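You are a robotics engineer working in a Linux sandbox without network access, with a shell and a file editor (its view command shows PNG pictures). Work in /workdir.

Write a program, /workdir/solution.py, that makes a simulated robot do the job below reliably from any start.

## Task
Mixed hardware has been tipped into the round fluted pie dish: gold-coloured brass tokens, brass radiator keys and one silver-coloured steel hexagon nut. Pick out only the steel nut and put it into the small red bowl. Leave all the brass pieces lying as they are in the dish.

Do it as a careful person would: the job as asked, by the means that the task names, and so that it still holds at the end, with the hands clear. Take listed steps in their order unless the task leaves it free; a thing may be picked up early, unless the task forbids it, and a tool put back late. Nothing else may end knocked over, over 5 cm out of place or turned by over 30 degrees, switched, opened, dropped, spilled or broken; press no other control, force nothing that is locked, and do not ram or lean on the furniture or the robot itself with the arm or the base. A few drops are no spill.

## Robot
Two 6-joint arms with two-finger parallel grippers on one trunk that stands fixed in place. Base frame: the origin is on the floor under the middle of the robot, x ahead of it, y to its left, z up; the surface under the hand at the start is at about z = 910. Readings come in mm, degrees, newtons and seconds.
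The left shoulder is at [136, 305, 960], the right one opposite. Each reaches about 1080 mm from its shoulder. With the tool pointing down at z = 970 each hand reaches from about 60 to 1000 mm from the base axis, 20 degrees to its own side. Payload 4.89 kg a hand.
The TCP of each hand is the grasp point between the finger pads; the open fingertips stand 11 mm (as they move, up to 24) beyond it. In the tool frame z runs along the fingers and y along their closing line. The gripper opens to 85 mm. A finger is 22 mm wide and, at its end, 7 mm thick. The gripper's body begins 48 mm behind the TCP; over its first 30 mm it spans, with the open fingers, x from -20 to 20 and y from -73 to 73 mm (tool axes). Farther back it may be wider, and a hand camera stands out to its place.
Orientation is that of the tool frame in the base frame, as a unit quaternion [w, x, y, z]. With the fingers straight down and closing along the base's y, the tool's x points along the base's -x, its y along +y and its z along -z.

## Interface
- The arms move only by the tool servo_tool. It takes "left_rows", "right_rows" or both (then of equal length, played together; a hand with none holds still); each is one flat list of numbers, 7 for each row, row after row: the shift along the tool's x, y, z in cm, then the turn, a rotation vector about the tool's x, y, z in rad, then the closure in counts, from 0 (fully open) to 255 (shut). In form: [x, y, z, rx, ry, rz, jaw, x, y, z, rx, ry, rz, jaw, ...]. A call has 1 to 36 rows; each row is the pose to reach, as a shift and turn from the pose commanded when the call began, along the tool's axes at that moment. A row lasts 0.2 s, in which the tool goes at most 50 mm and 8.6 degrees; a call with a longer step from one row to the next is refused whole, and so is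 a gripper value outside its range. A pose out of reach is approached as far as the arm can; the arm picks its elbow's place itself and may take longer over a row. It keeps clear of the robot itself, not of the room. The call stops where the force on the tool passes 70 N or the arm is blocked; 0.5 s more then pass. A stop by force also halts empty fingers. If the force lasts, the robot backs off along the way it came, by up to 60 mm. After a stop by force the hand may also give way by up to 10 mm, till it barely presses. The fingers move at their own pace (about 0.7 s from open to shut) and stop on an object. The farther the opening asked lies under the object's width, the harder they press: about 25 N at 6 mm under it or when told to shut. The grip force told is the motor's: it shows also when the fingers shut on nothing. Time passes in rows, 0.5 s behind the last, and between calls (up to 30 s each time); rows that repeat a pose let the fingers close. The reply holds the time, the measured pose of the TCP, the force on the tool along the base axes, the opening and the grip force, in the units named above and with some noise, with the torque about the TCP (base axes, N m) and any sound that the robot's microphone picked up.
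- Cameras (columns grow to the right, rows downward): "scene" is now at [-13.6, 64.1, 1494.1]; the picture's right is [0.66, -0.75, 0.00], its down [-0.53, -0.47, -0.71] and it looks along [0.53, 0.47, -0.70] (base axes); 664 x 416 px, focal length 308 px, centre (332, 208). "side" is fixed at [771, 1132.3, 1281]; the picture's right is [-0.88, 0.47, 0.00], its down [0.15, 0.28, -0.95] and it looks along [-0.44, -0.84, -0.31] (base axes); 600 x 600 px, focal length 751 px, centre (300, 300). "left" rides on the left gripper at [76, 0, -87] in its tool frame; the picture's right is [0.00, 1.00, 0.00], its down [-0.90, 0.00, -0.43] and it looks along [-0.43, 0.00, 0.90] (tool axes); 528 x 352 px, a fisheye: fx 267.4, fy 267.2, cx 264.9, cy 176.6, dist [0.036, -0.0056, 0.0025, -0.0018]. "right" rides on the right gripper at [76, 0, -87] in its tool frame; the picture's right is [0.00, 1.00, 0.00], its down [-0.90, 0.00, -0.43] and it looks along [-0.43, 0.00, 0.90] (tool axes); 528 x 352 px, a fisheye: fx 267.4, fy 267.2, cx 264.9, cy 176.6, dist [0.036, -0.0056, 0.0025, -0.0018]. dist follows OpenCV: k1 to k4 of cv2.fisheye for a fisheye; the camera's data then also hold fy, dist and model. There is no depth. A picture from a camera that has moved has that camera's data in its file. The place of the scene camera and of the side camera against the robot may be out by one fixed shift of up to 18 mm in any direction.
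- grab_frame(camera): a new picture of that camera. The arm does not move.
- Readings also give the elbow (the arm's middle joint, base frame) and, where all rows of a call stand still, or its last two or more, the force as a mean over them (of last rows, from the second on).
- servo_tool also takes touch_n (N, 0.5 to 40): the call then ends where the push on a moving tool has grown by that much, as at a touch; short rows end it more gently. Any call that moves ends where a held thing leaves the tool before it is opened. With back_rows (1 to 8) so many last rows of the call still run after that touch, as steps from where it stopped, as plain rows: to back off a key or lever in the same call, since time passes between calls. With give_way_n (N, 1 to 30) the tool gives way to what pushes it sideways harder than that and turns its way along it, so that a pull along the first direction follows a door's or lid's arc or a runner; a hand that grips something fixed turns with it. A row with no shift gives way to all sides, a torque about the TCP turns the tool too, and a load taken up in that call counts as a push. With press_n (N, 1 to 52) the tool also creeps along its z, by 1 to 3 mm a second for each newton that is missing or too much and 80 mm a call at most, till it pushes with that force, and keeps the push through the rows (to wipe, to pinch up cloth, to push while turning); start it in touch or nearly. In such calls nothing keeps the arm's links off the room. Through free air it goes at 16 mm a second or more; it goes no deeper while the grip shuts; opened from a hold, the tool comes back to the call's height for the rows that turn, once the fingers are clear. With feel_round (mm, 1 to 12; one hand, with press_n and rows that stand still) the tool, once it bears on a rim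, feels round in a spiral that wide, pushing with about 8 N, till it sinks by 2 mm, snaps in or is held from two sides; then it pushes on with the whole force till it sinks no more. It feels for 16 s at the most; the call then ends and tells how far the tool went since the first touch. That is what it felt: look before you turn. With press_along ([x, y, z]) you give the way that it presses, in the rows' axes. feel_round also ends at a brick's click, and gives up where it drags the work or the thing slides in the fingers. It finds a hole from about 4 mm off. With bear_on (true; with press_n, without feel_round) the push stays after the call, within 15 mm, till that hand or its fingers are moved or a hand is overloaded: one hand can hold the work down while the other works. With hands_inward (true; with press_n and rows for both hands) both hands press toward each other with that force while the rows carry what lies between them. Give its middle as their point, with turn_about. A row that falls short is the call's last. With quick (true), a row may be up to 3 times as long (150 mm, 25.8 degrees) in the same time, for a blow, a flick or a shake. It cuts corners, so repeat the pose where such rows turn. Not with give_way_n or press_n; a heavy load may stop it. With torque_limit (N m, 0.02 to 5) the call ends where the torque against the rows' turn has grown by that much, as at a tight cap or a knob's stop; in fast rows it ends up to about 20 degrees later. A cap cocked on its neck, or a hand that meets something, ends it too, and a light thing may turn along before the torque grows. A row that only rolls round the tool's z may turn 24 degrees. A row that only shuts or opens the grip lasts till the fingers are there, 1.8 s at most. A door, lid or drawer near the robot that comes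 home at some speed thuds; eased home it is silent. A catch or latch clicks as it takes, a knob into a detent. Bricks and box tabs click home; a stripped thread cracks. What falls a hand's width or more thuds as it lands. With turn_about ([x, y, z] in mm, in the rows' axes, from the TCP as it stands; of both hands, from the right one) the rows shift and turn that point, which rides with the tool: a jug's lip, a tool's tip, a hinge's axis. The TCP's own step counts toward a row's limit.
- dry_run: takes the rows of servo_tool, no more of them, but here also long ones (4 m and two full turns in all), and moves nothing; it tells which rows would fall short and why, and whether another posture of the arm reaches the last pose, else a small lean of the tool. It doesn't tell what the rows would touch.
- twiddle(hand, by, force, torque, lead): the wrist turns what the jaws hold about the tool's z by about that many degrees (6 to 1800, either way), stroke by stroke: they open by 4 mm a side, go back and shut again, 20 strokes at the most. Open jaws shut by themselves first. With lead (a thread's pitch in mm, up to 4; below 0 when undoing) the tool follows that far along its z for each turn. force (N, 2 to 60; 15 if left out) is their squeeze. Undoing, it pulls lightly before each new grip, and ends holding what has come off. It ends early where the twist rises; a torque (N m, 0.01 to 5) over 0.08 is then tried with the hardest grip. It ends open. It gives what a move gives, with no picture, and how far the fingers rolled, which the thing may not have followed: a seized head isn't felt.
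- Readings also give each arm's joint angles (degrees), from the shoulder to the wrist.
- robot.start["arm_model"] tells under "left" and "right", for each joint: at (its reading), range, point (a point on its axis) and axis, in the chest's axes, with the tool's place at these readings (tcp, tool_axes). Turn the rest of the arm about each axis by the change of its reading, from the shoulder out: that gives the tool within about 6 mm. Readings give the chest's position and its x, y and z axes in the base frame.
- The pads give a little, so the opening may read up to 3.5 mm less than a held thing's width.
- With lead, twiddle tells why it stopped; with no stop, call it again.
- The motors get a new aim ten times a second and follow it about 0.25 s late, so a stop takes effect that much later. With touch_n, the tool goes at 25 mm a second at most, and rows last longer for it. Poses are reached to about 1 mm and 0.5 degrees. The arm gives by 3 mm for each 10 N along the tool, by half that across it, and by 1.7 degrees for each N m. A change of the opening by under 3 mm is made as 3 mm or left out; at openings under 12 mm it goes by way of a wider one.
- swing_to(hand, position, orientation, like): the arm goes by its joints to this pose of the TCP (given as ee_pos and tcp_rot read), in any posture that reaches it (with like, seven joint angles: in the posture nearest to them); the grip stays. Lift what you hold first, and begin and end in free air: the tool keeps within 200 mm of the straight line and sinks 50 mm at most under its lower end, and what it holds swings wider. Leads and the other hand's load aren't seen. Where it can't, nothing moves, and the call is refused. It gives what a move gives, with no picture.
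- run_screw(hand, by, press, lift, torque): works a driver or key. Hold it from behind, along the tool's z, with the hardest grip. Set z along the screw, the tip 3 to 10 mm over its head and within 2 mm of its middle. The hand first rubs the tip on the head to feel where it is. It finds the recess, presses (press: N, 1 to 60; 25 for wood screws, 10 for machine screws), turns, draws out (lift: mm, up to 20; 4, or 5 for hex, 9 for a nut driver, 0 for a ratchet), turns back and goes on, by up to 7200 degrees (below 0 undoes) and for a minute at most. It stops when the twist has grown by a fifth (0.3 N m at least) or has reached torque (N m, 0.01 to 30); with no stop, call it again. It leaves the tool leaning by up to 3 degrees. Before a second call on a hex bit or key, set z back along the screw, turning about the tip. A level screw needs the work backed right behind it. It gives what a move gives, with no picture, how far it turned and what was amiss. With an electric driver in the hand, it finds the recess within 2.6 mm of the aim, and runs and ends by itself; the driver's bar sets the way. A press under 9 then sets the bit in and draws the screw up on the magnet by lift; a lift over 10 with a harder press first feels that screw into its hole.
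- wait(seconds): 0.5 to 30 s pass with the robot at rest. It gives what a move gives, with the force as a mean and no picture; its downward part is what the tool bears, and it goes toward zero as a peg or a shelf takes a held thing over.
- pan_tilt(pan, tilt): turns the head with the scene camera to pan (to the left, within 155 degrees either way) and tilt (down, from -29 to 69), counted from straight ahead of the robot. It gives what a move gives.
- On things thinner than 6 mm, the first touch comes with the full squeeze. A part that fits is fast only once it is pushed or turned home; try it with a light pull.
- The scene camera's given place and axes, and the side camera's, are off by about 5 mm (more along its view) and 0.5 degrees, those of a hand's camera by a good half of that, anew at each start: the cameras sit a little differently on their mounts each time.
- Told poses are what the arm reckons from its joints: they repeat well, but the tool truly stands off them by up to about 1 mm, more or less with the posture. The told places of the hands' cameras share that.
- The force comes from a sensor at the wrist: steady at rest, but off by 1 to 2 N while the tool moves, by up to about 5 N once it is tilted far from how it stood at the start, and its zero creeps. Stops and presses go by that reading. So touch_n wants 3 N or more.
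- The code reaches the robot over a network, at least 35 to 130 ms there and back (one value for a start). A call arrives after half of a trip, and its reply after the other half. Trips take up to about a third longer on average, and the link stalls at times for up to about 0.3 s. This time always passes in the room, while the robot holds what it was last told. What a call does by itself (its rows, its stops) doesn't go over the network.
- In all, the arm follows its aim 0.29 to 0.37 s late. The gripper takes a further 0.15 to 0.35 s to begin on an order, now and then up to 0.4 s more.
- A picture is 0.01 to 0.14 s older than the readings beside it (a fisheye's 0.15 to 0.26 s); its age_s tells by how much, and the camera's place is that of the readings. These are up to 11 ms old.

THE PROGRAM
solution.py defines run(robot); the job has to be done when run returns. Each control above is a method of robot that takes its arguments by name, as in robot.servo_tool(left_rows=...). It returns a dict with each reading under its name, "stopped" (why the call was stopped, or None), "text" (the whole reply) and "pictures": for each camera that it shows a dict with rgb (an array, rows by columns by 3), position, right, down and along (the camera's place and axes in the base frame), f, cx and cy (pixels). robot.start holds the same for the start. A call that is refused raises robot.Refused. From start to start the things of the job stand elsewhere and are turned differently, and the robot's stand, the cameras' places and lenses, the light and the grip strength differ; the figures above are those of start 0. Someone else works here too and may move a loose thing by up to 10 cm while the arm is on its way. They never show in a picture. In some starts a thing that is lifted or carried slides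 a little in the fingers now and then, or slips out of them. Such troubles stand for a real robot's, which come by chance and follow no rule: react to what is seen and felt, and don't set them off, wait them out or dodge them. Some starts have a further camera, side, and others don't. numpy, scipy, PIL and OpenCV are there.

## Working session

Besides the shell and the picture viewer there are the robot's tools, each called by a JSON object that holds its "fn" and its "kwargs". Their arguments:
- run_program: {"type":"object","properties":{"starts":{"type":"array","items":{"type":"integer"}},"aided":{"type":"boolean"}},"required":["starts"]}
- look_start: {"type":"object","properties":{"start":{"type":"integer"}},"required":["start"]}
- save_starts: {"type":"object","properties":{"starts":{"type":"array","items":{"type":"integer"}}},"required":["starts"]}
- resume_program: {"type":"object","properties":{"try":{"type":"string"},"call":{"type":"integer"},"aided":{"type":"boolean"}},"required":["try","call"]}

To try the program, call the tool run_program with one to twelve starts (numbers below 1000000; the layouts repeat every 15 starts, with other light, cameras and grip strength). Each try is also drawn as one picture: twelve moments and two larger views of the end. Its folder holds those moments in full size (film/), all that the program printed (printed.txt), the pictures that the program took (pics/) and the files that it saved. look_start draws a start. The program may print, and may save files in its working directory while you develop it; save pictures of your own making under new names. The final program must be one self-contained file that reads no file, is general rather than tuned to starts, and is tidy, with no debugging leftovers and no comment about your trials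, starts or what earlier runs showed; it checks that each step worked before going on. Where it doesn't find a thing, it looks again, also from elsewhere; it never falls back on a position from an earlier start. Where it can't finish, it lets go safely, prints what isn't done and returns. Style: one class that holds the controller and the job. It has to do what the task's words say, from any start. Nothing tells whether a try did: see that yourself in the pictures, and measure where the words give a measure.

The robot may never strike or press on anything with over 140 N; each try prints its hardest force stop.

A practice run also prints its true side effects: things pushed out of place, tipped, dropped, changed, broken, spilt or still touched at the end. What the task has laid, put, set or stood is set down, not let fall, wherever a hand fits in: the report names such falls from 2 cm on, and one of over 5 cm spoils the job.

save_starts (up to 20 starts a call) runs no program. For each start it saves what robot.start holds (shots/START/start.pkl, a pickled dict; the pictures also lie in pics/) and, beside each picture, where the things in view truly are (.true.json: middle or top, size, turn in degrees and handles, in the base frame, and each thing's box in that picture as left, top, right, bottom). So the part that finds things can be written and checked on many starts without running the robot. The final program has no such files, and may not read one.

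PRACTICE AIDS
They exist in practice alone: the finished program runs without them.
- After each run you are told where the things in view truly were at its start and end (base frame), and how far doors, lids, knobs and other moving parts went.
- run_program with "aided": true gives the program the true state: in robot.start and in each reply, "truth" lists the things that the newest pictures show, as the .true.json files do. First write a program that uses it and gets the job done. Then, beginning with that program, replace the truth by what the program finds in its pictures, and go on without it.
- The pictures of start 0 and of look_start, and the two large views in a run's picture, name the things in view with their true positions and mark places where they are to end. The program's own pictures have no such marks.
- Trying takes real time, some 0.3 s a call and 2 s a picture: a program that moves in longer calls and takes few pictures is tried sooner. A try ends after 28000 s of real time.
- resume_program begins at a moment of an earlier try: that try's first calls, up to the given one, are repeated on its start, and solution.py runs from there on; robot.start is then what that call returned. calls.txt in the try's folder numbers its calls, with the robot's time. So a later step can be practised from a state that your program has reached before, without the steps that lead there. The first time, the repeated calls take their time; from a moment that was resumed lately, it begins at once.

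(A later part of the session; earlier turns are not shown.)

{"fn": "run_program", "kwargs": {"starts": [300,301,302,303,304,305,306,307,308,309,310,311]}}

```text
start 300: the program ran to its end; ended at 32 s after 21 calls; force stops 0; side effects: none; picture: runs/015_start300/film.png
truly, at the start (base frame, mm): hex nut middle [490.0, 420.0, 920.0], turned 0.0 degrees; dip bowl middle [464.0, 685.0, 930.0], turned -143.0 degrees; radiator key middle [428.0, 461.0, 921.0], turned 140.0 degrees; dryer token middle [490.0, 485.0, 918.0], turned 0.0 degrees; pie dish middle [490.0, 420.0, 932.0], turned 0.0 degrees; dryer token middle [430.0, 390.0, 918.0], turned 0.0 degrees; radiator key middle [553.0, 460.0, 921.0], turned 30.0 degrees; dryer token middle [490.0, 355.0, 918.0], turned 0.0 degrees; dryer token middle [550.0, 390.0, 918.0], turned 0.0 degrees; fridge door middle [528.0, -344.0, 1262.0], turned to 0.0 degrees (shut 0.0, open 112.0); bean measure middle [680.0, 655.0, 950.0], turned 0.0 degrees; kitchen scale tare button middle [664.0, 415.0, 929.0], slid to -0.0 (shut 0.0, open 2.0); coffee mill crank middle [750.0, 731.0, 1106.0], turned to -0.0 degrees (shut 0.0, open 360.0); lettuce heart middle [682.0, 110.0, 933.0], turned -6.0 degrees; kitchen scale middle [750.0, 470.0, 919.0], turned -90.0 degrees; worktop sponge middle [640.0, 830.0, 925.0]
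truly, at the end (base frame, mm): hex nut middle [466.0, 685.0, 918.0], turned 34.0 degrees; dip bowl middle [464.0, 685.0, 930.0], turned -143.0 degrees; bean measure middle [680.0, 655.0, 950.0], turned 0.0 degrees; dryer token middle [490.0, 485.0, 918.0], turned 0.0 degrees; worktop sponge middle [640.0, 830.0, 925.0]; radiator key middle [428.0, 461.0, 921.0], turned 140.0 degrees; coffee mill crank middle [750.0, 731.0, 1106.0], turned to -0.0 degrees (shut 0.0, open 360.0); radiator key middle [553.0, 460.0, 921.0], turned 30.0 degrees; pie dish middle [490.0, 420.0, 932.0], turned 0.0 degrees; coffee mill drawer middle [728.0, 800.0, 941.0], slid to 0.0 (shut 0.0, open 85.0); hand coffee mill middle [750.0, 800.0, 992.0], turned -90.0 degrees; dryer token middle [430.0, 390.0, 918.0], turned 0.0 degrees; dryer token middle [550.0, 390.0, 918.0], turned 0.0 degrees; glass middle [680.0, 950.0, 955.0], turned 0.0 degrees; kitchen scale tare button middle [664.0, 415.0, 929.0], slid to -0.0 (shut 0.0, open 2.0); dryer token middle [490.0, 355.0, 918.0], turned 0.0 degrees
truly, parts that move: fridge door turns from 0 (shut) to 112 (open) degrees: 0 at the start, 0 to 0 on the way, 0 at the end; kitchen scale tare button slides from 0 (shut) to 2 (open) mm: -0 at the start, -0 to -0 on the way, -0 at the end; coffee mill crank turns from 0 (shut) to 360 (open) degrees: -0 at the start, -0 to -0 on the way, -0 at the end; coffee mill drawer slides from 0 (shut) to 85 (open) mm: 0 at the start, 0 to 0 on the way, 0 at the end; bowl cupboard drawer slides from 0 (shut) to 400 (open) mm: 0 at the start, 0 to 0 on the way, 0 at the end; baking chest top drawer slides from 0 (shut) to 400 (open) mm: 0 at the start, 0 to 0 on the way, 0 at the end
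Done: the nut lies in the red bowl.

start 301: the program ran to its end; ended at 33 s after 22 calls; force stops 0; side effects: none; picture: runs/015_start301/film.png
truly, at the start (base frame, mm): hex nut middle [679.0, -85.0, 920.0], turned -45.0 degrees; dip bowl middle [837.0, 37.0, 930.0], turned 138.0 degrees; dryer token middle [633.0, -131.0, 918.0], turned -45.0 degrees; dryer token middle [615.0, -63.0, 918.0], turned -45.0 degrees; pie dish middle [679.0, -85.0, 932.0], turned -45.0 degrees; dryer token middle [700.0, -148.0, 918.0], turned -45.0 degrees; radiator key middle [664.0, -11.0, 921.0], turned 95.0 degrees; lettuce heart middle [649.0, -387.0, 933.0], turned -37.0 degrees; lettuce heart middle [596.0, -440.0, 933.0], turned -51.0 degrees; radiator key middle [752.0, -101.0, 921.0], turned -15.0 degrees; dryer token middle [725.0, -39.0, 918.0], turned -45.0 degrees
truly, at the end (base frame, mm): hex nut middle [836.0, 35.0, 918.0], turned -33.0 degrees; dip bowl middle [837.0, 37.0, 930.0], turned 138.0 degrees; dryer token middle [725.0, -39.0, 918.0], turned -45.0 degrees; radiator key middle [752.0, -101.0, 921.0], turned -15.0 degrees; radiator key middle [664.0, -11.0, 921.0], turned 95.0 degrees; bean measure middle [979.0, -53.0, 950.0], turned -45.0 degrees; pie dish middle [679.0, -85.0, 932.0], turned -45.0 degrees; coffee mill crank middle [1083.0, -48.0, 1106.0], turned to -0.0 degrees (shut 0.0, open 360.0); dryer token middle [700.0, -148.0, 918.0], turned -45.0 degrees; dryer token middle [615.0, -63.0, 918.0], turned -45.0 degrees; kitchen scale tare button middle [798.0, -211.0, 929.0], slid to -0.0 (shut 0.0, open 2.0); dryer token middle [633.0, -131.0, 918.0], turned -45.0 degrees; worktop sponge middle [1075.0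, 99.0, 925.0]; coffee mill drawer middle [1116.0, 16.0, 941.0], slid to 0.0 (shut 0.0, open 85.0); kitchen scale middle [898.0, -233.0, 919.0], turned -135.0 degrees; hand coffee mill middle [1131.0, 0.0, 992.0], turned -135.0 degrees
truly, parts that move: coffee mill crank turns from 0 (shut) to 360 (open) degrees: -0 at the start, -0 to -0 on the way, -0 at the end; kitchen scale tare button slides from 0 (shut) to 2 (open) mm: -0 at the start, -0 to -0 on the way, -0 at the end; coffee mill drawer slides from 0 (shut) to 85 (open) mm: 0 at the start, 0 to 0 on the way, 0 at the end; bowl cupboard drawer slides from 0 (shut) to 400 (open) mm: 0 at the start, 0 to 0 on the way, 0 at the end
Done: the nut lies in the red bowl.

start 302: the program ran to its end; ended at 35 s after 22 calls; force stops 0; side effects: none; picture: runs/015_start302/film.png
truly, at the start (base frame, mm): hex nut middle [643.0, -120.0, 920.0], turned -45.0 degrees; dip bowl middle [847.0, 114.0, 930.0], turned -36.0 degrees; dryer token middle [580.0, -99.0, 918.0], turned -45.0 degrees; dryer token middle [598.0, -166.0, 918.0], turned -45.0 degrees; pie dish middle [643.0, -120.0, 932.0], turned -45.0 degrees; radiator key middle [628.0, -47.0, 921.0], turned 95.0 degrees; dryer token middle [665.0, -184.0, 918.0], turned -45.0 degrees; dryer token middle [689.0, -74.0, 918.0], turned -45.0 degrees; radiator key middle [716.0, -137.0, 921.0], turned -15.0 degrees; lettuce heart middle [614.0, -422.0, 933.0], turned -37.0 degrees; kitchen scale tare button middle [763.0, -247.0, 929.0], slid to -0.0 (shut 0.0, open 2.0)
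truly, at the end (base frame, mm): hex nut middle [844.0, 113.0, 918.0], turned -24.0 degrees; dip bowl middle [847.0, 114.0, 930.0], turned -36.0 degrees; worktop sponge middle [1039.0, 64.0, 925.0]; bean measure middle [944.0, -88.0, 950.0], turned -45.0 degrees; dryer token middle [689.0, -74.0, 918.0], turned -45.0 degrees; coffee mill crank middle [1047.0, -84.0, 1106.0], turned to -0.0 degrees (shut 0.0, open 360.0); radiator key middle [628.0, -47.0, 921.0], turned 95.0 degrees; coffee mill drawer middle [1081.0, -20.0, 941.0], slid to 0.0 (shut 0.0, open 85.0); radiator key middle [716.0, -137.0, 921.0], turned -15.0 degrees; hand coffee mill middle [1096.0, -35.0, 992.0], turned -135.0 degrees; pie dish middle [643.0, -120.0, 932.0], turned -45.0 degrees; glass middle [1153.0, 120.0, 955.0], turned -45.0 degrees; dryer token middle [580.0, -99.0, 918.0], turned -45.0 degrees; dryer token middle [665.0, -184.0, 918.0], turned -45.0 degrees; baking chest top drawer middle [1017.0, 184.0, 755.0], slid to 0.0 (shut 0.0, open 400.0); kitchen scale tare button middle [763.0, -247.0, 929.0], slid to -0.0 (shut 0.0, open 2.0)
truly, parts that move: kitchen scale tare button slides from 0 (shut) to 2 (open) mm: -0 at the start, -0 to -0 on the way, -0 at the end; coffee mill crank turns from 0 (shut) to 360 (open) degrees: -0 at the start, -0 to -0 on the way, -0 at the end; coffee mill drawer slides from 0 (shut) to 85 (open) mm: 0 at the start, 0 to 0 on the way, 0 at the end; bowl cupboard drawer slides from 0 (shut) to 400 (open) mm: 0 at the start, 0 to 0 on the way, 0 at the end; baking chest top drawer slides from 0 (shut) to 400 (open) mm: 0 at the start, 0 to 0 on the way, 0 at the end
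Done: the nut lies in the red bowl.

start 303: the program ran to its end; ended at 35 s after 22 calls; force stops 0; side effects: none; picture: runs/015_start303/film.png
truly, at the start (base frame, mm): hex nut middle [644.0, -120.0, 920.0], turned -45.0 degrees; dip bowl middle [879.0, 101.0, 930.0], turned 166.0 degrees; dryer token middle [598.0, -166.0, 918.0], turned -45.0 degrees; dryer token middle [580.0, -99.0, 918.0], turned -45.0 degrees; radiator key middle [629.0, -47.0, 921.0], turned 95.0 degrees; pie dish middle [644.0, -120.0, 932.0], turned -45.0 degrees; dryer token middle [665.0, -184.0, 918.0], turned -45.0 degrees; lettuce heart middle [614.0, -422.0, 933.0], turned -37.0 degrees; dryer token middle [689.0, -74.0, 918.0], turned -45.0 degrees; lettuce heart middle [560.0, -475.0, 933.0], turned -51.0 degrees; radiator key middle [716.0, -137.0, 921.0], turned -15.0 degrees; kitchen scale tare button middle [763.0, -246.0, 929.0], slid to -0.0 (shut 0.0, open 2.0)
truly, at the end (base frame, mm): hex nut middle [880.0, 100.0, 918.0], turned -25.0 degrees; dip bowl middle [879.0, 101.0, 930.0], turned 166.0 degrees; worktop sponge middle [1039.0, 64.0, 925.0]; bean measure middle [944.0, -88.0, 950.0], turned -45.0 degrees; coffee mill crank middle [1047.0, -84.0, 1106.0], turned to -0.0 degrees (shut 0.0, open 360.0); coffee mill drawer middle [1081.0, -19.0, 941.0], slid to 0.0 (shut 0.0, open 85.0); dryer token middle [689.0, -74.0, 918.0], turned -45.0 degrees; hand coffee mill middle [1096.0, -35.0, 992.0], turned -135.0 degrees; radiator key middle [629.0, -47.0, 921.0], turned 95.0 degrees; glass middle [1153.0, 121.0, 955.0], turned -45.0 degrees; radiator key middle [716.0, -137.0, 921.0], turned -15.0 degrees; pie dish middle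 [644.0, -120.0, 932.0], turned -45.0 degrees; dryer token middle [580.0, -99.0, 918.0], turned -45.0 degrees; baking chest top drawer middle [1017.0, 184.0, 755.0], slid to 0.0 (shut 0.0, open 400.0); dryer token middle [598.0, -166.0, 918.0], turned -45.0 degrees; dryer token middle [665.0, -184.0, 918.0], turned -45.0 degrees
truly, parts that move: kitchen scale tare button slides from 0 (shut) to 2 (open) mm: -0 at the start, -0 to -0 on the way, -0 at the end; coffee mill crank turns from 0 (shut) to 360 (open) degrees: -0 at the start, -0 to -0 on the way, -0 at the end; coffee mill drawer slides from 0 (shut) to 85 (open) mm: 0 at the start, 0 to 0 on the way, 0 at the end; bowl cupboard drawer slides from 0 (shut) to 400 (open) mm: 0 at the start, 0 to 0 on the way, 0 at the end; baking chest top drawer slides from 0 (shut) to 400 (open) mm: 0 at the start, 0 to 0 on the way, 0 at the end
Done: the nut lies in the red bowl.

start 304: the program ran to its end; ended at 37 s after 22 calls; force stops 0; side effects: none; picture: runs/015_start304/film.png
truly, at the start (base frame, mm): hex nut middle [643.0, -120.0, 920.0], turned -45.0 degrees; dip bowl middle [951.0, 243.0, 930.0], turned -123.0 degrees; dryer token middle [580.0, -99.0, 918.0], turned -45.0 degrees; dryer token middle [598.0, -166.0, 918.0], turned -45.0 degrees; pie dish middle [643.0, -120.0, 932.0], turned -45.0 degrees; radiator key middle [628.0, -47.0, 921.0], turned 95.0 degrees; dryer token middle [665.0, -184.0, 918.0], turned -45.0 degrees; dryer token middle [689.0, -74.0, 918.0], turned -45.0 degrees; radiator key middle [716.0, -137.0, 921.0], turned -15.0 degrees; lettuce heart middle [614.0, -422.0, 933.0], turned -37.0 degrees
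truly, at the end (base frame, mm): hex nut middle [950.0, 244.0, 918.0], turned -14.0 degrees; dip bowl middle [951.0, 243.0, 930.0], turned -123.0 degrees; worktop sponge middle [1039.0, 64.0, 925.0]; glass middle [1153.0, 120.0, 955.0], turned -45.0 degrees; coffee mill drawer middle [1081.0, -20.0, 941.0], slid to 0.0 (shut 0.0, open 85.0); baking chest top drawer middle [1017.0, 184.0, 755.0], slid to 0.0 (shut 0.0, open 400.0); coffee mill crank middle [1047.0, -84.0, 1106.0], turned to -0.0 degrees (shut 0.0, open 360.0); hand coffee mill middle [1096.0, -35.0, 992.0], turned -135.0 degrees; bean measure middle [944.0, -88.0, 950.0], turned -45.0 degrees; dryer token middle [580.0, -99.0, 918.0], turned -45.0 degrees; dryer token middle [598.0, -166.0, 918.0], turned -45.0 degrees; dryer token middle [689.0, -74.0, 918.0], turned -45.0 degrees; radiator key middle [628.0, -47.0, 921.0], turned 95.0 degrees
truly, parts that move: coffee mill crank turns from 0 (shut) to 360 (open) degrees: -0 at the start, -0 to -0 on the way, -0 at the end; coffee mill drawer slides from 0 (shut) to 85 (open) mm: 0 at the start, 0 to 0 on the way, 0 at the end; baking chest top drawer slides from 0 (shut) to 400 (open) mm: 0 at the start, 0 to 0 on the way, 0 at the end; kitchen scale tare button slides from 0 (shut) to 2 (open) mm: -0 at the start, -0 to -0 on the way, -0 at the end; bowl cupboard drawer slides from 0 (shut) to 400 (open) mm: 0 at the start, 0 to 0 on the way, 0 at the end; baking chest middle drawer slides from 0 (shut) to 400 (open) mm: 0 at the start, 0 to 0 on the way, 0 at the end
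Done: the nut lies in the red bowl.

start 305: the program ran to its end; ended at 33 s after 21 calls; force stops 0; side effects: none; picture: runs/015_start305/film.png
truly, at the start (base frame, mm): hex nut middle [679.0, -85.0, 920.0], turned -45.0 degrees; dip bowl middle [842.0, 52.0, 930.0], turned -143.0 degrees; radiator key middle [664.0, -11.0, 921.0], turned 95.0 degrees; dryer token middle [615.0, -63.0, 918.0], turned -45.0 degrees; pie dish middle [679.0, -85.0, 932.0], turned -45.0 degrees; dryer token middle [725.0, -39.0, 918.0], turned -45.0 degrees; dryer token middle [633.0, -131.0, 918.0], turned -45.0 degrees
truly, at the end (base frame, mm): hex nut middle [842.0, 52.0, 918.0], turned -50.0 degrees; dip bowl middle [842.0, 52.0, 930.0], turned -143.0 degrees; dryer token middle [725.0, -39.0, 918.0], turned -45.0 degrees; bean measure middle [979.0, -53.0, 950.0], turned -45.0 degrees; radiator key middle [664.0, -11.0, 921.0], turned 95.0 degrees; radiator key middle [752.0, -101.0, 921.0], turned -15.0 degrees; pie dish middle [679.0, -85.0, 932.0], turned -45.0 degrees; coffee mill crank middle [1083.0, -48.0, 1106.0], turned to -0.0 degrees (shut 0.0, open 360.0); dryer token middle [700.0, -148.0, 918.0], turned -45.0 degrees; dryer token middle [615.0, -63.0, 918.0], turned -45.0 degrees; worktop sponge middle [1075.0, 99.0, 925.0]; kitchen scale tare button middle [798.0, -211.0, 929.0], slid to -0.0 (shut 0.0, open 2.0); dryer token middle [633.0, -131.0, 918.0], turned -45.0 degrees; coffee mill drawer middle [1116.0, 16.0, 941.0], slid to 0.0 (shut 0.0, open 85.0); hand coffee mill middle [1131.0, 0.0, 992.0], turned -135.0 degrees; kitchen scale middle [898.0, -233.0, 919.0], turned -135.0 degrees
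truly, parts that move: coffee mill crank turns from 0 (shut) to 360 (open) degrees: -0 at the start, -0 to -0 on the way, -0 at the end; kitchen scale tare button slides from 0 (shut) to 2 (open) mm: -0 at the start, -0 to -0 on the way, -0 at the end; coffee mill drawer slides from 0 (shut) to 85 (open) mm: 0 at the start, 0 to 0 on the way, 0 at the end; bowl cupboard drawer slides from 0 (shut) to 400 (open) mm: 0 at the start, 0 to 0 on the way, 0 at the end
Done: the nut lies in the red bowl.

start 306: the program ran to its end; ended at 63 s after 40 calls; force stops 0; side effects: none; picture: runs/015_start306/film.png
truly, at the start (base frame, mm): hex nut middle [679.0, -85.0, 920.0], turned -45.0 degrees; dip bowl middle [928.0, 127.0, 930.0], turned 83.0 degrees; dryer token middle [633.0, -131.0, 918.0], turned -45.0 degrees; dryer token middle [615.0, -64.0, 918.0], turned -45.0 degrees; pie dish middle [679.0, -85.0, 932.0], turned -45.0 degrees; dryer token middle [700.0, -148.0, 918.0], turned -45.0 degrees; radiator key middle [664.0, -12.0, 921.0], turned 95.0 degrees; lettuce heart middle [649.0, -387.0, 933.0], turned -37.0 degrees; lettuce heart middle [596.0, -440.0, 933.0], turned -51.0 degrees; dryer token middle [725.0, -39.0, 918.0], turned -45.0 degrees; radiator key middle [752.0, -101.0, 921.0], turned -15.0 degrees; kitchen scale tare button middle [798.0, -211.0, 929.0], slid to -0.0 (shut 0.0, open 2.0)
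truly, at the end (base frame, mm): hex nut middle [928.0, 124.0, 918.0], turned -38.0 degrees; dip bowl middle [928.0, 127.0, 930.0], turned 83.0 degrees; worktop sponge middle [1075.0, 99.0, 925.0]; bean measure middle [979.0, -53.0, 950.0], turned -45.0 degrees; coffee mill crank middle [1083.0, -49.0, 1106.0], turned to -0.0 degrees (shut 0.0, open 360.0); coffee mill drawer middle [1116.0, 15.0, 941.0], slid to 0.0 (shut 0.0, open 85.0); dryer token middle [725.0, -39.0, 918.0], turned -45.0 degrees; hand coffee mill middle [1131.0, 0.0, 992.0], turned -135.0 degrees; radiator key middle [664.0, -12.0, 921.0], turned 95.0 degrees; radiator key middle [752.0, -101.0, 921.0], turned -15.0 degrees; glass middle [1188.0, 156.0, 955.0], turned -45.0 degrees; pie dish middle [679.0, -85.0, 932.0], turned -45.0 degrees; baking chest top drawer middle [1052.0, 219.0, 755.0], slid to 0.0 (shut 0.0, open 400.0); dryer token middle [615.0, -64.0, 918.0], turned -45.0 degrees; dryer token middle [700.0, -148.0, 918.0], turned -45.0 degrees; kitchen scale tare button middle [798.0, -211.0, 929.0], slid to -0.0 (shut 0.0, open 2.0)
truly, parts that move: kitchen scale tare button slides from 0 (shut) to 2 (open) mm: -0 at the start, -0 to -0 on the way, -0 at the end; coffee mill crank turns from 0 (shut) to 360 (open) degrees: -0 at the start, -0 to -0 on the way, -0 at the end; coffee mill drawer slides from 0 (shut) to 85 (open) mm: 0 at the start, 0 to 0 on the way, 0 at the end; bowl cupboard drawer slides from 0 (shut) to 400 (open) mm: 0 at the start, 0 to 0 on the way, 0 at the end; baking chest top drawer slides from 0 (shut) to 400 (open) mm: 0 at the start, 0 to 0 on the way, 0 at the end
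Done: the nut lies in the red bowl.

start 307: the program ran to its end; ended at 36 s after 21 calls; force stops 0; side effects: none; picture: runs/015_start307/film.png
truly, at the start (base frame, mm): hex nut middle [679.0, -85.0, 920.0], turned -45.0 degrees; dip bowl middle [955.0, 198.0, 930.0], turned -11.0 degrees; dryer token middle [615.0, -63.0, 918.0], turned -45.0 degrees; dryer token middle [633.0, -131.0, 918.0], turned -45.0 degrees
truly, at the end (base frame, mm): hex nut middle [953.0, 196.0, 918.0], turned -22.0 degrees; dip bowl middle [955.0, 198.0, 930.0], turned -11.0 degrees; worktop sponge middle [1075.0, 99.0, 925.0]; bean measure middle [979.0, -53.0, 950.0], turned -45.0 degrees; coffee mill crank middle [1083.0, -48.0, 1106.0], turned to -0.0 degrees (shut 0.0, open 360.0); glass middle [1188.0, 156.0, 955.0], turned -45.0 degrees; coffee mill drawer middle [1116.0, 16.0, 941.0], slid to 0.0 (shut 0.0, open 85.0); hand coffee mill middle [1131.0, 0.0, 992.0], turned -135.0 degrees; dryer token middle [725.0, -39.0, 918.0], turned -45.0 degrees; baking chest top drawer middle [1052.0, 220.0, 755.0], slid to 0.0 (shut 0.0, open 400.0); radiator key middle [664.0, -11.0, 921.0], turned 95.0 degrees; radiator key middle [752.0, -101.0, 921.0], turned -15.0 degrees; pie dish middle [679.0, -85.0, 932.0], turned -45.0 degrees; dryer token middle [615.0, -63.0, 918.0], turned -45.0 degrees; dryer token middle [633.0, -131.0, 918.0], turned -45.0 degrees; dryer token middle [700.0, -148.0, 918.0], turned -45.0 degrees
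truly, parts that move: coffee mill crank turns from 0 (shut) to 360 (open) degrees: -0 at the start, -0 to -0 on the way, -0 at the end; coffee mill drawer slides from 0 (shut) to 85 (open) mm: 0 at the start, 0 to 0 on the way, 0 at the end; baking chest top drawer slides from 0 (shut) to 400 (open) mm: 0 at the start, 0 to 0 on the way, 0 at the end; kitchen scale tare button slides from 0 (shut) to 2 (open) mm: -0 at the start, -0 to -0 on the way, -0 at the end; bowl cupboard drawer slides from 0 (shut) to 400 (open) mm: 0 at the start, 0 to 0 on the way, 0 at the end
Done: the nut lies in the red bowl.

start 308: the program ran to its end; ended at 45 s after 29 calls; force stops 0; side effects: none; picture: runs/015_start308/film.png
truly, at the start (base frame, mm): hex nut middle [714.0, -49.0, 920.0], turned -45.0 degrees; dip bowl middle [913.0, 90.0, 930.0], turned -125.0 degrees; dryer token middle [668.0, -95.0, 918.0], turned -45.0 degrees; dryer token middle [651.0, -28.0, 918.0], turned -45.0 degrees; radiator key middle [699.0, 24.0, 921.0], turned 95.0 degrees; pie dish middle [714.0, -49.0, 932.0], turned -45.0 degrees
truly, at the end (base frame, mm): hex nut middle [913.0, 91.0, 918.0], turned -45.0 degrees; dip bowl middle [913.0, 90.0, 930.0], turned -125.0 degrees; bean measure middle [1015.0, -17.0, 950.0], turned -45.0 degrees; dryer token middle [760.0, -3.0, 918.0], turned -45.0 degrees; radiator key middle [787.0, -66.0, 921.0], turned -15.0 degrees; radiator key middle [699.0, 24.0, 921.0], turned 95.0 degrees; coffee mill crank middle [1118.0, -13.0, 1106.0], turned to -0.0 degrees (shut 0.0, open 360.0); pie dish middle [714.0, -49.0, 932.0], turned -45.0 degrees; worktop sponge middle [1110.0, 135.0, 925.0]; dryer token middle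 [735.0, -113.0, 918.0], turned -45.0 degrees; coffee mill drawer middle [1151.0, 51.0, 941.0], slid to 0.0 (shut 0.0, open 85.0); dryer token middle [651.0, -28.0, 918.0], turned -45.0 degrees; hand coffee mill middle [1167.0, 36.0, 992.0], turned -135.0 degrees; kitchen scale tare button middle [834.0, -176.0, 929.0], slid to -0.0 (shut 0.0, open 2.0); dryer token middle [668.0, -95.0, 918.0], turned -45.0 degrees; kitchen scale middle [933.0, -198.0, 919.0], turned -135.0 degrees
truly, parts that move: coffee mill crank turns from 0 (shut) to 360 (open) degrees: -0 at the start, -0 to -0 on the way, -0 at the end; kitchen scale tare button slides from 0 (shut) to 2 (open) mm: -0 at the start, -0 to -0 on the way, -0 at the end; coffee mill drawer slides from 0 (shut) to 85 (open) mm: 0 at the start, 0 to 0 on the way, 0 at the end; bowl cupboard drawer slides from 0 (shut) to 400 (open) mm: 0 at the start, 0 to 0 on the way, 0 at the end; baking chest top drawer slides from 0 (shut) to 400 (open) mm: 0 at the start, 0 to 0 on the way, 0 at the end
Done: the nut lies in the red bowl.

start 309: the program ran to its end; ended at 38 s after 22 calls; force stops 0; side effects: none; picture: runs/015_start309/film.png
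truly, at the start (base frame, mm): hex nut middle [643.0, -120.0, 920.0], turned -45.0 degrees; dip bowl middle [854.0, 136.0, 930.0], turned 170.0 degrees; dryer token middle [598.0, -166.0, 918.0], turned -45.0 degrees; dryer token middle [580.0, -99.0, 918.0], turned -45.0 degrees; dryer token middle [665.0, -184.0, 918.0], turned -45.0 degrees; pie dish middle [643.0, -120.0, 932.0], turned -45.0 degrees; lettuce heart middle [614.0, -422.0, 933.0], turned -37.0 degrees; radiator key middle [628.0, -47.0, 921.0], turned 95.0 degrees; radiator key middle [716.0, -137.0, 921.0], turned -15.0 degrees; lettuce heart middle [560.0, -476.0, 933.0], turned -51.0 degrees; dryer token middle [689.0, -74.0, 918.0], turned -45.0 degrees; kitchen scale tare button middle [763.0, -247.0, 929.0], slid to -0.0 (shut 0.0, open 2.0); wooden spoon middle [774.0, -366.0, 916.0], turned -45.0 degrees; bowl cupboard drawer middle [592.0, -241.0, 755.0], slid to 0.0 (shut 0.0, open 400.0); kitchen scale middle [863.0, -269.0, 919.0], turned -135.0 degrees
truly, at the end (base frame, mm): hex nut middle [855.0, 136.0, 918.0], turned -22.0 degrees; dip bowl middle [854.0, 136.0, 930.0], turned 170.0 degrees; worktop sponge middle [1039.0, 64.0, 925.0]; bean measure middle [944.0, -88.0, 950.0], turned -45.0 degrees; coffee mill crank middle [1047.0, -84.0, 1106.0], turned to -0.0 degrees (shut 0.0, open 360.0); dryer token middle [689.0, -74.0, 918.0], turned -45.0 degrees; coffee mill drawer middle [1081.0, -20.0, 941.0], slid to 0.0 (shut 0.0, open 85.0); radiator key middle [628.0, -47.0, 921.0], turned 95.0 degrees; hand coffee mill middle [1096.0, -35.0, 992.0], turned -135.0 degrees; glass middle [1153.0, 120.0, 955.0], turned -45.0 degrees; radiator key middle [716.0, -137.0, 921.0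], turned -15.0 degrees; dryer token middle [580.0, -99.0, 918.0], turned -45.0 degrees; pie dish middle [643.0, -120.0, 932.0], turned -45.0 degrees; dryer token middle [598.0, -166.0, 918.0], turned -45.0 degrees; baking chest top drawer middle [1017.0, 184.0, 755.0], slid to 0.0 (shut 0.0, open 400.0); dryer token middle [665.0, -184.0, 918.0], turned -45.0 degrees
truly, parts that move: kitchen scale tare button slides from 0 (shut) to 2 (open) mm: -0 at the start, -0 to -0 on the way, -0 at the end; bowl cupboard drawer slides from 0 (shut) to 400 (open) mm: 0 at the start, 0 to 0 on the way, 0 at the end; coffee mill crank turns from 0 (shut) to 360 (open) degrees: -0 at the start, -0 to -0 on the way, -0 at the end; coffee mill drawer slides from 0 (shut) to 85 (open) mm: 0 at the start, 0 to 0 on the way, 0 at the end; baking chest top drawer slides from 0 (shut) to 400 (open) mm: 0 at the start, 0 to 0 on the way, 0 at the end
Done: the nut lies in the red bowl.

start 310: the program ran to its end; ended at 33 s after 22 calls; force stops 0; side effects: none; picture: runs/015_start310/film.png
truly, at the start (base frame, mm): hex nut middle [679.0, -85.0, 920.0], turned -45.0 degrees; dip bowl middle [911.0, 32.0, 930.0], turned 155.0 degrees; radiator key middle [664.0, -12.0, 921.0], turned 95.0 degrees; dryer token middle [633.0, -131.0, 918.0], turned -45.0 degrees; dryer token middle [615.0, -64.0, 918.0], turned -45.0 degrees; pie dish middle [679.0, -85.0, 932.0], turned -45.0 degrees; dryer token middle [725.0, -39.0, 918.0], turned -45.0 degrees; dryer token middle [700.0, -148.0, 918.0], turned -45.0 degrees; lettuce heart middle [649.0, -387.0, 933.0], turned -37.0 degrees; lettuce heart middle [596.0, -440.0, 933.0], turned -51.0 degrees
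truly, at the end (base frame, mm): hex nut middle [913.0, 31.0, 918.0], turned -33.0 degrees; dip bowl middle [911.0, 32.0, 930.0], turned 155.0 degrees; bean measure middle [979.0, -53.0, 950.0], turned -45.0 degrees; coffee mill crank middle [1083.0, -49.0, 1106.0], turned to -0.0 degrees (shut 0.0, open 360.0); dryer token middle [725.0, -39.0, 918.0], turned -45.0 degrees; radiator key middle [752.0, -101.0, 921.0], turned -15.0 degrees; worktop sponge middle [1075.0, 99.0, 925.0]; radiator key middle [664.0, -12.0, 921.0], turned 95.0 degrees; pie dish middle [679.0, -85.0, 932.0], turned -45.0 degrees; coffee mill drawer middle [1116.0, 15.0, 941.0], slid to 0.0 (shut 0.0, open 85.0); hand coffee mill middle [1131.0, 0.0, 992.0], turned -135.0 degrees; dryer token middle [700.0, -148.0, 918.0], turned -45.0 degrees; kitchen scale tare button middle [798.0, -211.0, 929.0], slid to -0.0 (shut 0.0, open 2.0); dryer token middle [615.0, -64.0, 918.0], turned -45.0 degrees; kitchen scale middle [898.0, -233.0, 919.0], turned -135.0 degrees; dryer token middle [633.0, -131.0, 918.0], turned -45.0 degrees
truly, parts that move: coffee mill crank turns from 0 (shut) to 360 (open) degrees: -0 at the start, -0 to -0 on the way, -0 at the end; coffee mill drawer slides from 0 (shut) to 85 (open) mm: 0 at the start, 0 to 0 on the way, 0 at the end; kitchen scale tare button slides from 0 (shut) to 2 (open) mm: -0 at the start, -0 to -0 on the way, -0 at the end; bowl cupboard drawer slides from 0 (shut) to 400 (open) mm: 0 at the start, 0 to 0 on the way, 0 at the end; baking chest top drawer slides from 0 (shut) to 400 (open) mm: 0 at the start, 0 to 0 on the way, 0 at the end
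Done: the nut lies in the red bowl.

start 311: the program ran to its end; ended at 33 s after 22 calls; force stops 0; side effects: none; picture: runs/015_start311/film.png
truly, at the start (base frame, mm): hex nut middle [644.0, -120.0, 920.0], turned -45.0 degrees; dip bowl middle [826.0, 107.0, 930.0], turned 159.0 degrees; dryer token middle [598.0, -166.0, 918.0], turned -45.0 degrees; dryer token middle [580.0, -99.0, 918.0], turned -45.0 degrees; pie dish middle [644.0, -120.0, 932.0], turned -45.0 degrees; dryer token middle [665.0, -184.0, 918.0], turned -45.0 degrees; radiator key middle [629.0, -47.0, 921.0], turned 95.0 degrees; lettuce heart middle [614.0, -422.0, 933.0], turned -37.0 degrees; lettuce heart middle [560.0, -475.0, 933.0], turned -51.0 degrees
truly, at the end (base frame, mm): hex nut middle [826.0, 105.0, 918.0], turned -24.0 degrees; dip bowl middle [826.0, 107.0, 930.0], turned 159.0 degrees; bean measure middle [944.0, -88.0, 950.0], turned -45.0 degrees; worktop sponge middle [1039.0, 64.0, 925.0]; dryer token middle [689.0, -74.0, 918.0], turned -45.0 degrees; coffee mill crank middle [1047.0, -84.0, 1106.0], turned to -0.0 degrees (shut 0.0, open 360.0); radiator key middle [629.0, -47.0, 921.0], turned 95.0 degrees; radiator key middle [716.0, -137.0, 921.0], turned -15.0 degrees; coffee mill drawer middle [1081.0, -19.0, 941.0], slid to 0.0 (shut 0.0, open 85.0); pie dish middle [644.0, -120.0, 932.0], turned -45.0 degrees; hand coffee mill middle [1096.0, -35.0, 992.0], turned -135.0 degrees; dryer token middle [580.0, -99.0, 918.0], turned -45.0 degrees; glass middle [1153.0, 121.0, 955.0], turned -45.0 degrees; dryer token middle [665.0, -184.0, 918.0], turned -45.0 degrees; dryer token middle [598.0, -166.0, 918.0], turned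 -45.0 degrees; kitchen scale tare button middle [763.0, -246.0, 929.0], slid to -0.0 (shut 0.0, open 2.0)
truly, parts that move: coffee mill crank turns from 0 (shut) to 360 (open) degrees: -0 at the start, -0 to -0 on the way, -0 at the end; coffee mill drawer slides from 0 (shut) to 85 (open) mm: 0 at the start, 0 to 0 on the way, 0 at the end; kitchen scale tare button slides from 0 (shut) to 2 (open) mm: -0 at the start, -0 to -0 on the way, -0 at the end; bowl cupboard drawer slides from 0 (shut) to 400 (open) mm: 0 at the start, 0 to 0 on the way, 0 at the end; baking chest top drawer slides from 0 (shut) to 400 (open) mm: 0 at the start, 0 to 0 on the way, 0 at the end
Done: the nut lies in the red bowl.
```

```bash
cd /workdir; md5sum solution.py core.py; for s in 306 308; do echo == $s; cat runs/015_start$s/calls.txt | tr '\n' ';'; echo; ls runs/015_start$s/pics | grep png | tr '\n' ' '; echo; done
cat > sheet.py <<'E'
import sys,glob
from PIL import Image,ImageDraw
f=[p for p in sorted(glob.glob(sys.argv[1]+'/pics/*_left.png')) if '/000_' not in p]
W,H=528,352;C=3;R=-(-len(f)//C)
o=Image.new('RGB',(C*W,R*H))
for i,p in enumerate(f):
    m=Image.open(p).convert('RGB');ImageDraw.Draw(m).text((6,6),p.split('/')[-1],fill=(0,255,0));o.paste(m,(i%C*W,i//C*H))
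o.save(sys.argv[2])
E
python sheet.py runs/015_start306 view_a.png; python sheet.py runs/015_start308 view_b.png
```

```text
4ef70777ac887098b1f7c963d419c1b9  solution.py
4ef70777ac887098b1f7c963d419c1b9  core.py
== 306
1 3.0 s servo_tool;2 5.9 s servo_tool;3 6.0 s grab_frame;4 8.6 s servo_tool;5 8.8 s grab_frame;6 11.4 s servo_tool;7 13.0 s servo_tool;8 13.1 s grab_frame;9 17.0 s servo_tool;10 18.5 s servo_tool;11 20.7 s servo_tool;12 20.9 s grab_frame;13 23.1 s servo_tool;14 24.7 s servo_tool;15 24.8 s grab_frame;16 29.2 s servo_tool;17 29.3 s grab_frame;18 30.5 s servo_tool;19 32.1 s servo_tool;20 33.4 s servo_tool;21 34.5 s servo_tool;22 36.1 s servo_tool;23 36.2 s grab_frame;24 38.6 s servo_tool;25 40.2 s servo_tool;26 40.3 s grab_frame;27 44.8 s servo_tool;28 45.0 s grab_frame;29 46.1 s servo_tool;30 47.9 s servo_tool;31 49.5 s servo_tool;32 49.6 s grab_frame;33 53.2 s servo_tool;34 53.3 s grab_frame;35 57.7 s servo_tool;36 57.8 s grab_frame;37 59.4 s servo_tool;38 60.9 s servo_tool;39 63.1 s servo_tool;40 63.2 s grab_frame;
000_left.png 000_right.png 000_scene.png 000_side.png 004_left.png 006_left.png 010_left.png 015_left.png 019_left.png 022_left.png 029_left.png 033_left.png 035_left.png 040_left.png 043_left.png 045_left.png 050_left.png 
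== 308
1 2.6 s servo_tool;2 5.6 s servo_tool;3 5.7 s grab_frame;4 7.8 s servo_tool;5 7.9 s grab_frame;6 10.3 s servo_tool;7 11.9 s servo_tool;8 12.0 s grab_frame;9 15.8 s servo_tool;10 17.3 s servo_tool;11 18.9 s servo_tool;12 18.9 s grab_frame;13 21.1 s servo_tool;14 22.9 s servo_tool;15 23.1 s grab_frame;16 27.7 s servo_tool;17 27.7 s grab_frame;18 28.9 s servo_tool;19 30.7 s servo_tool;20 32.2 s servo_tool;21 32.3 s grab_frame;22 35.1 s servo_tool;23 35.2 s grab_frame;24 39.7 s servo_tool;25 39.8 s grab_frame;26 41.3 s servo_tool;27 42.9 s servo_tool;28 44.4 s servo_tool;29 44.5 s grab_frame;
000_left.png 000_right.png 000_scene.png 000_side.png 004_left.png 006_left.png 010_left.png 015_left.png 019_left.png 021_left.png 026_left.png 029_left.png 031_left.png 036_left.png 
```

View /workdir/view_a.png

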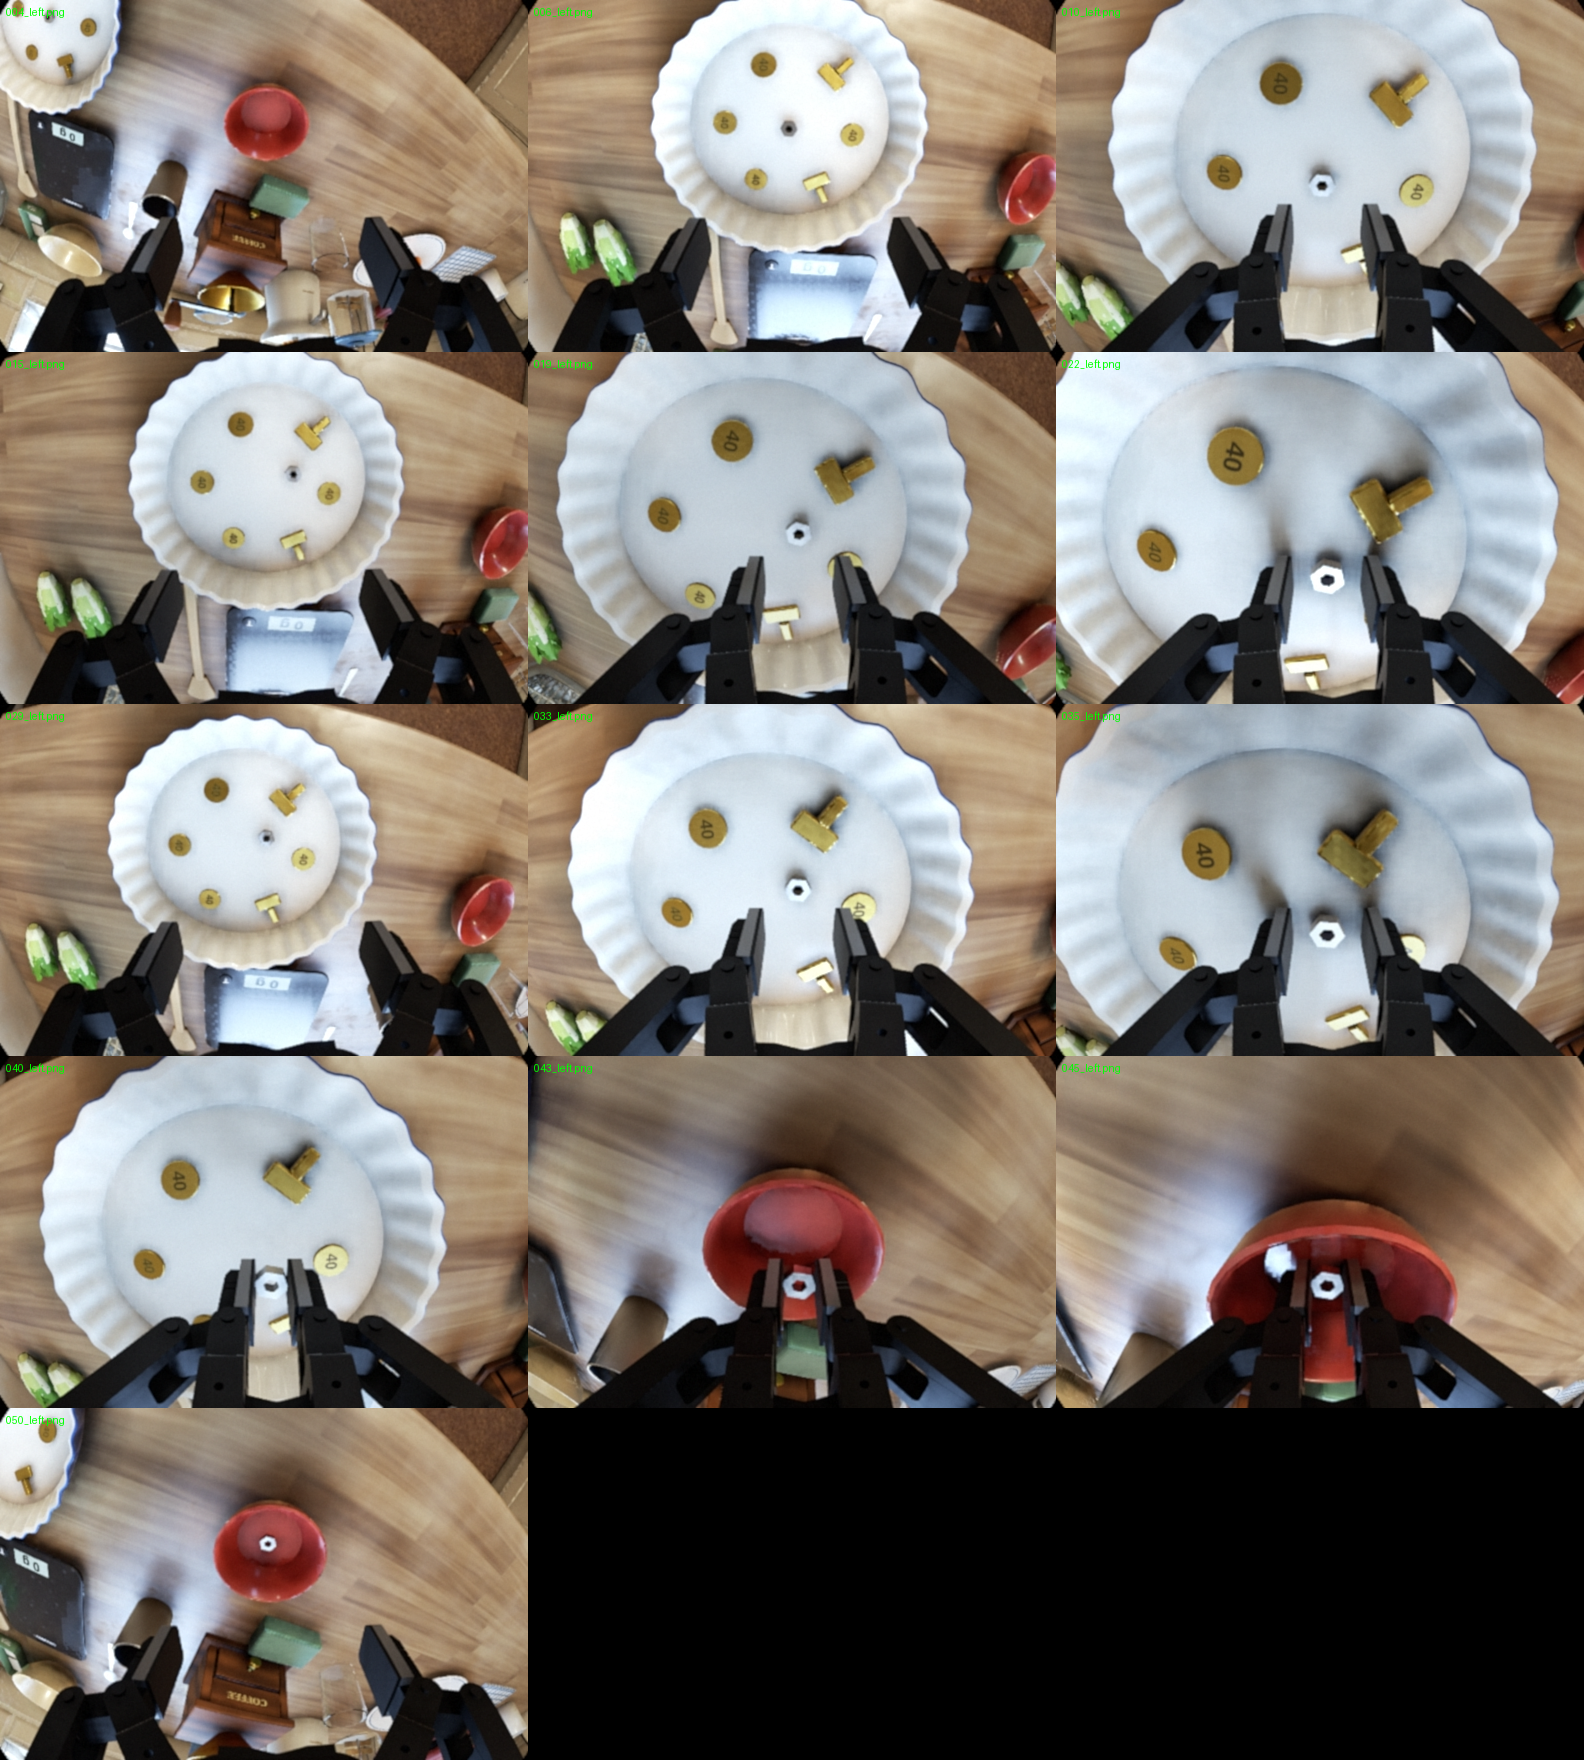

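View /workdir/view_b.png

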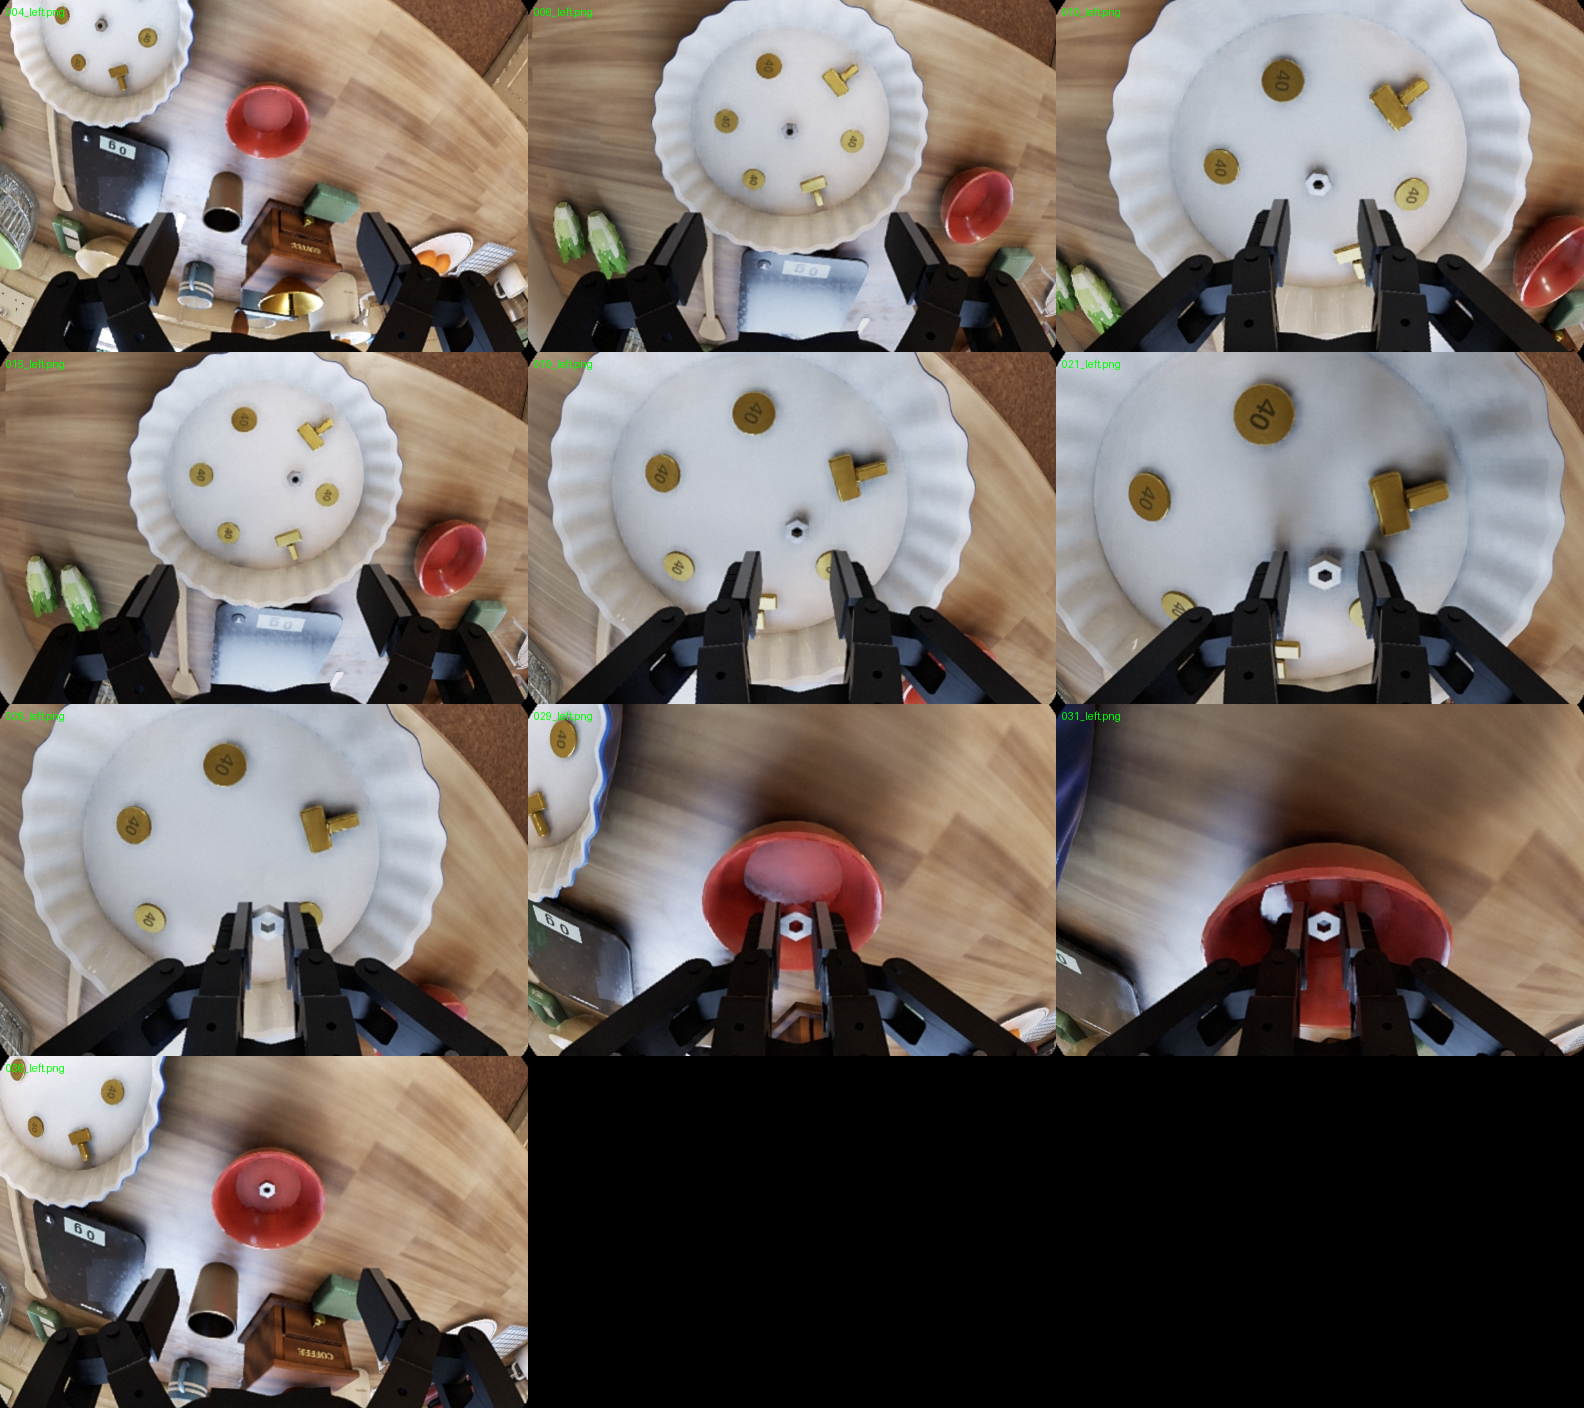

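```bash
cd /workdir && cp solution.py final.py && cat > solution.py <<'E'
def run(robot):
    s = robot.start
    print(s["stopped"], s["left_ee_pos"], s["left_opening"])
E
```

```text
(no output)
```

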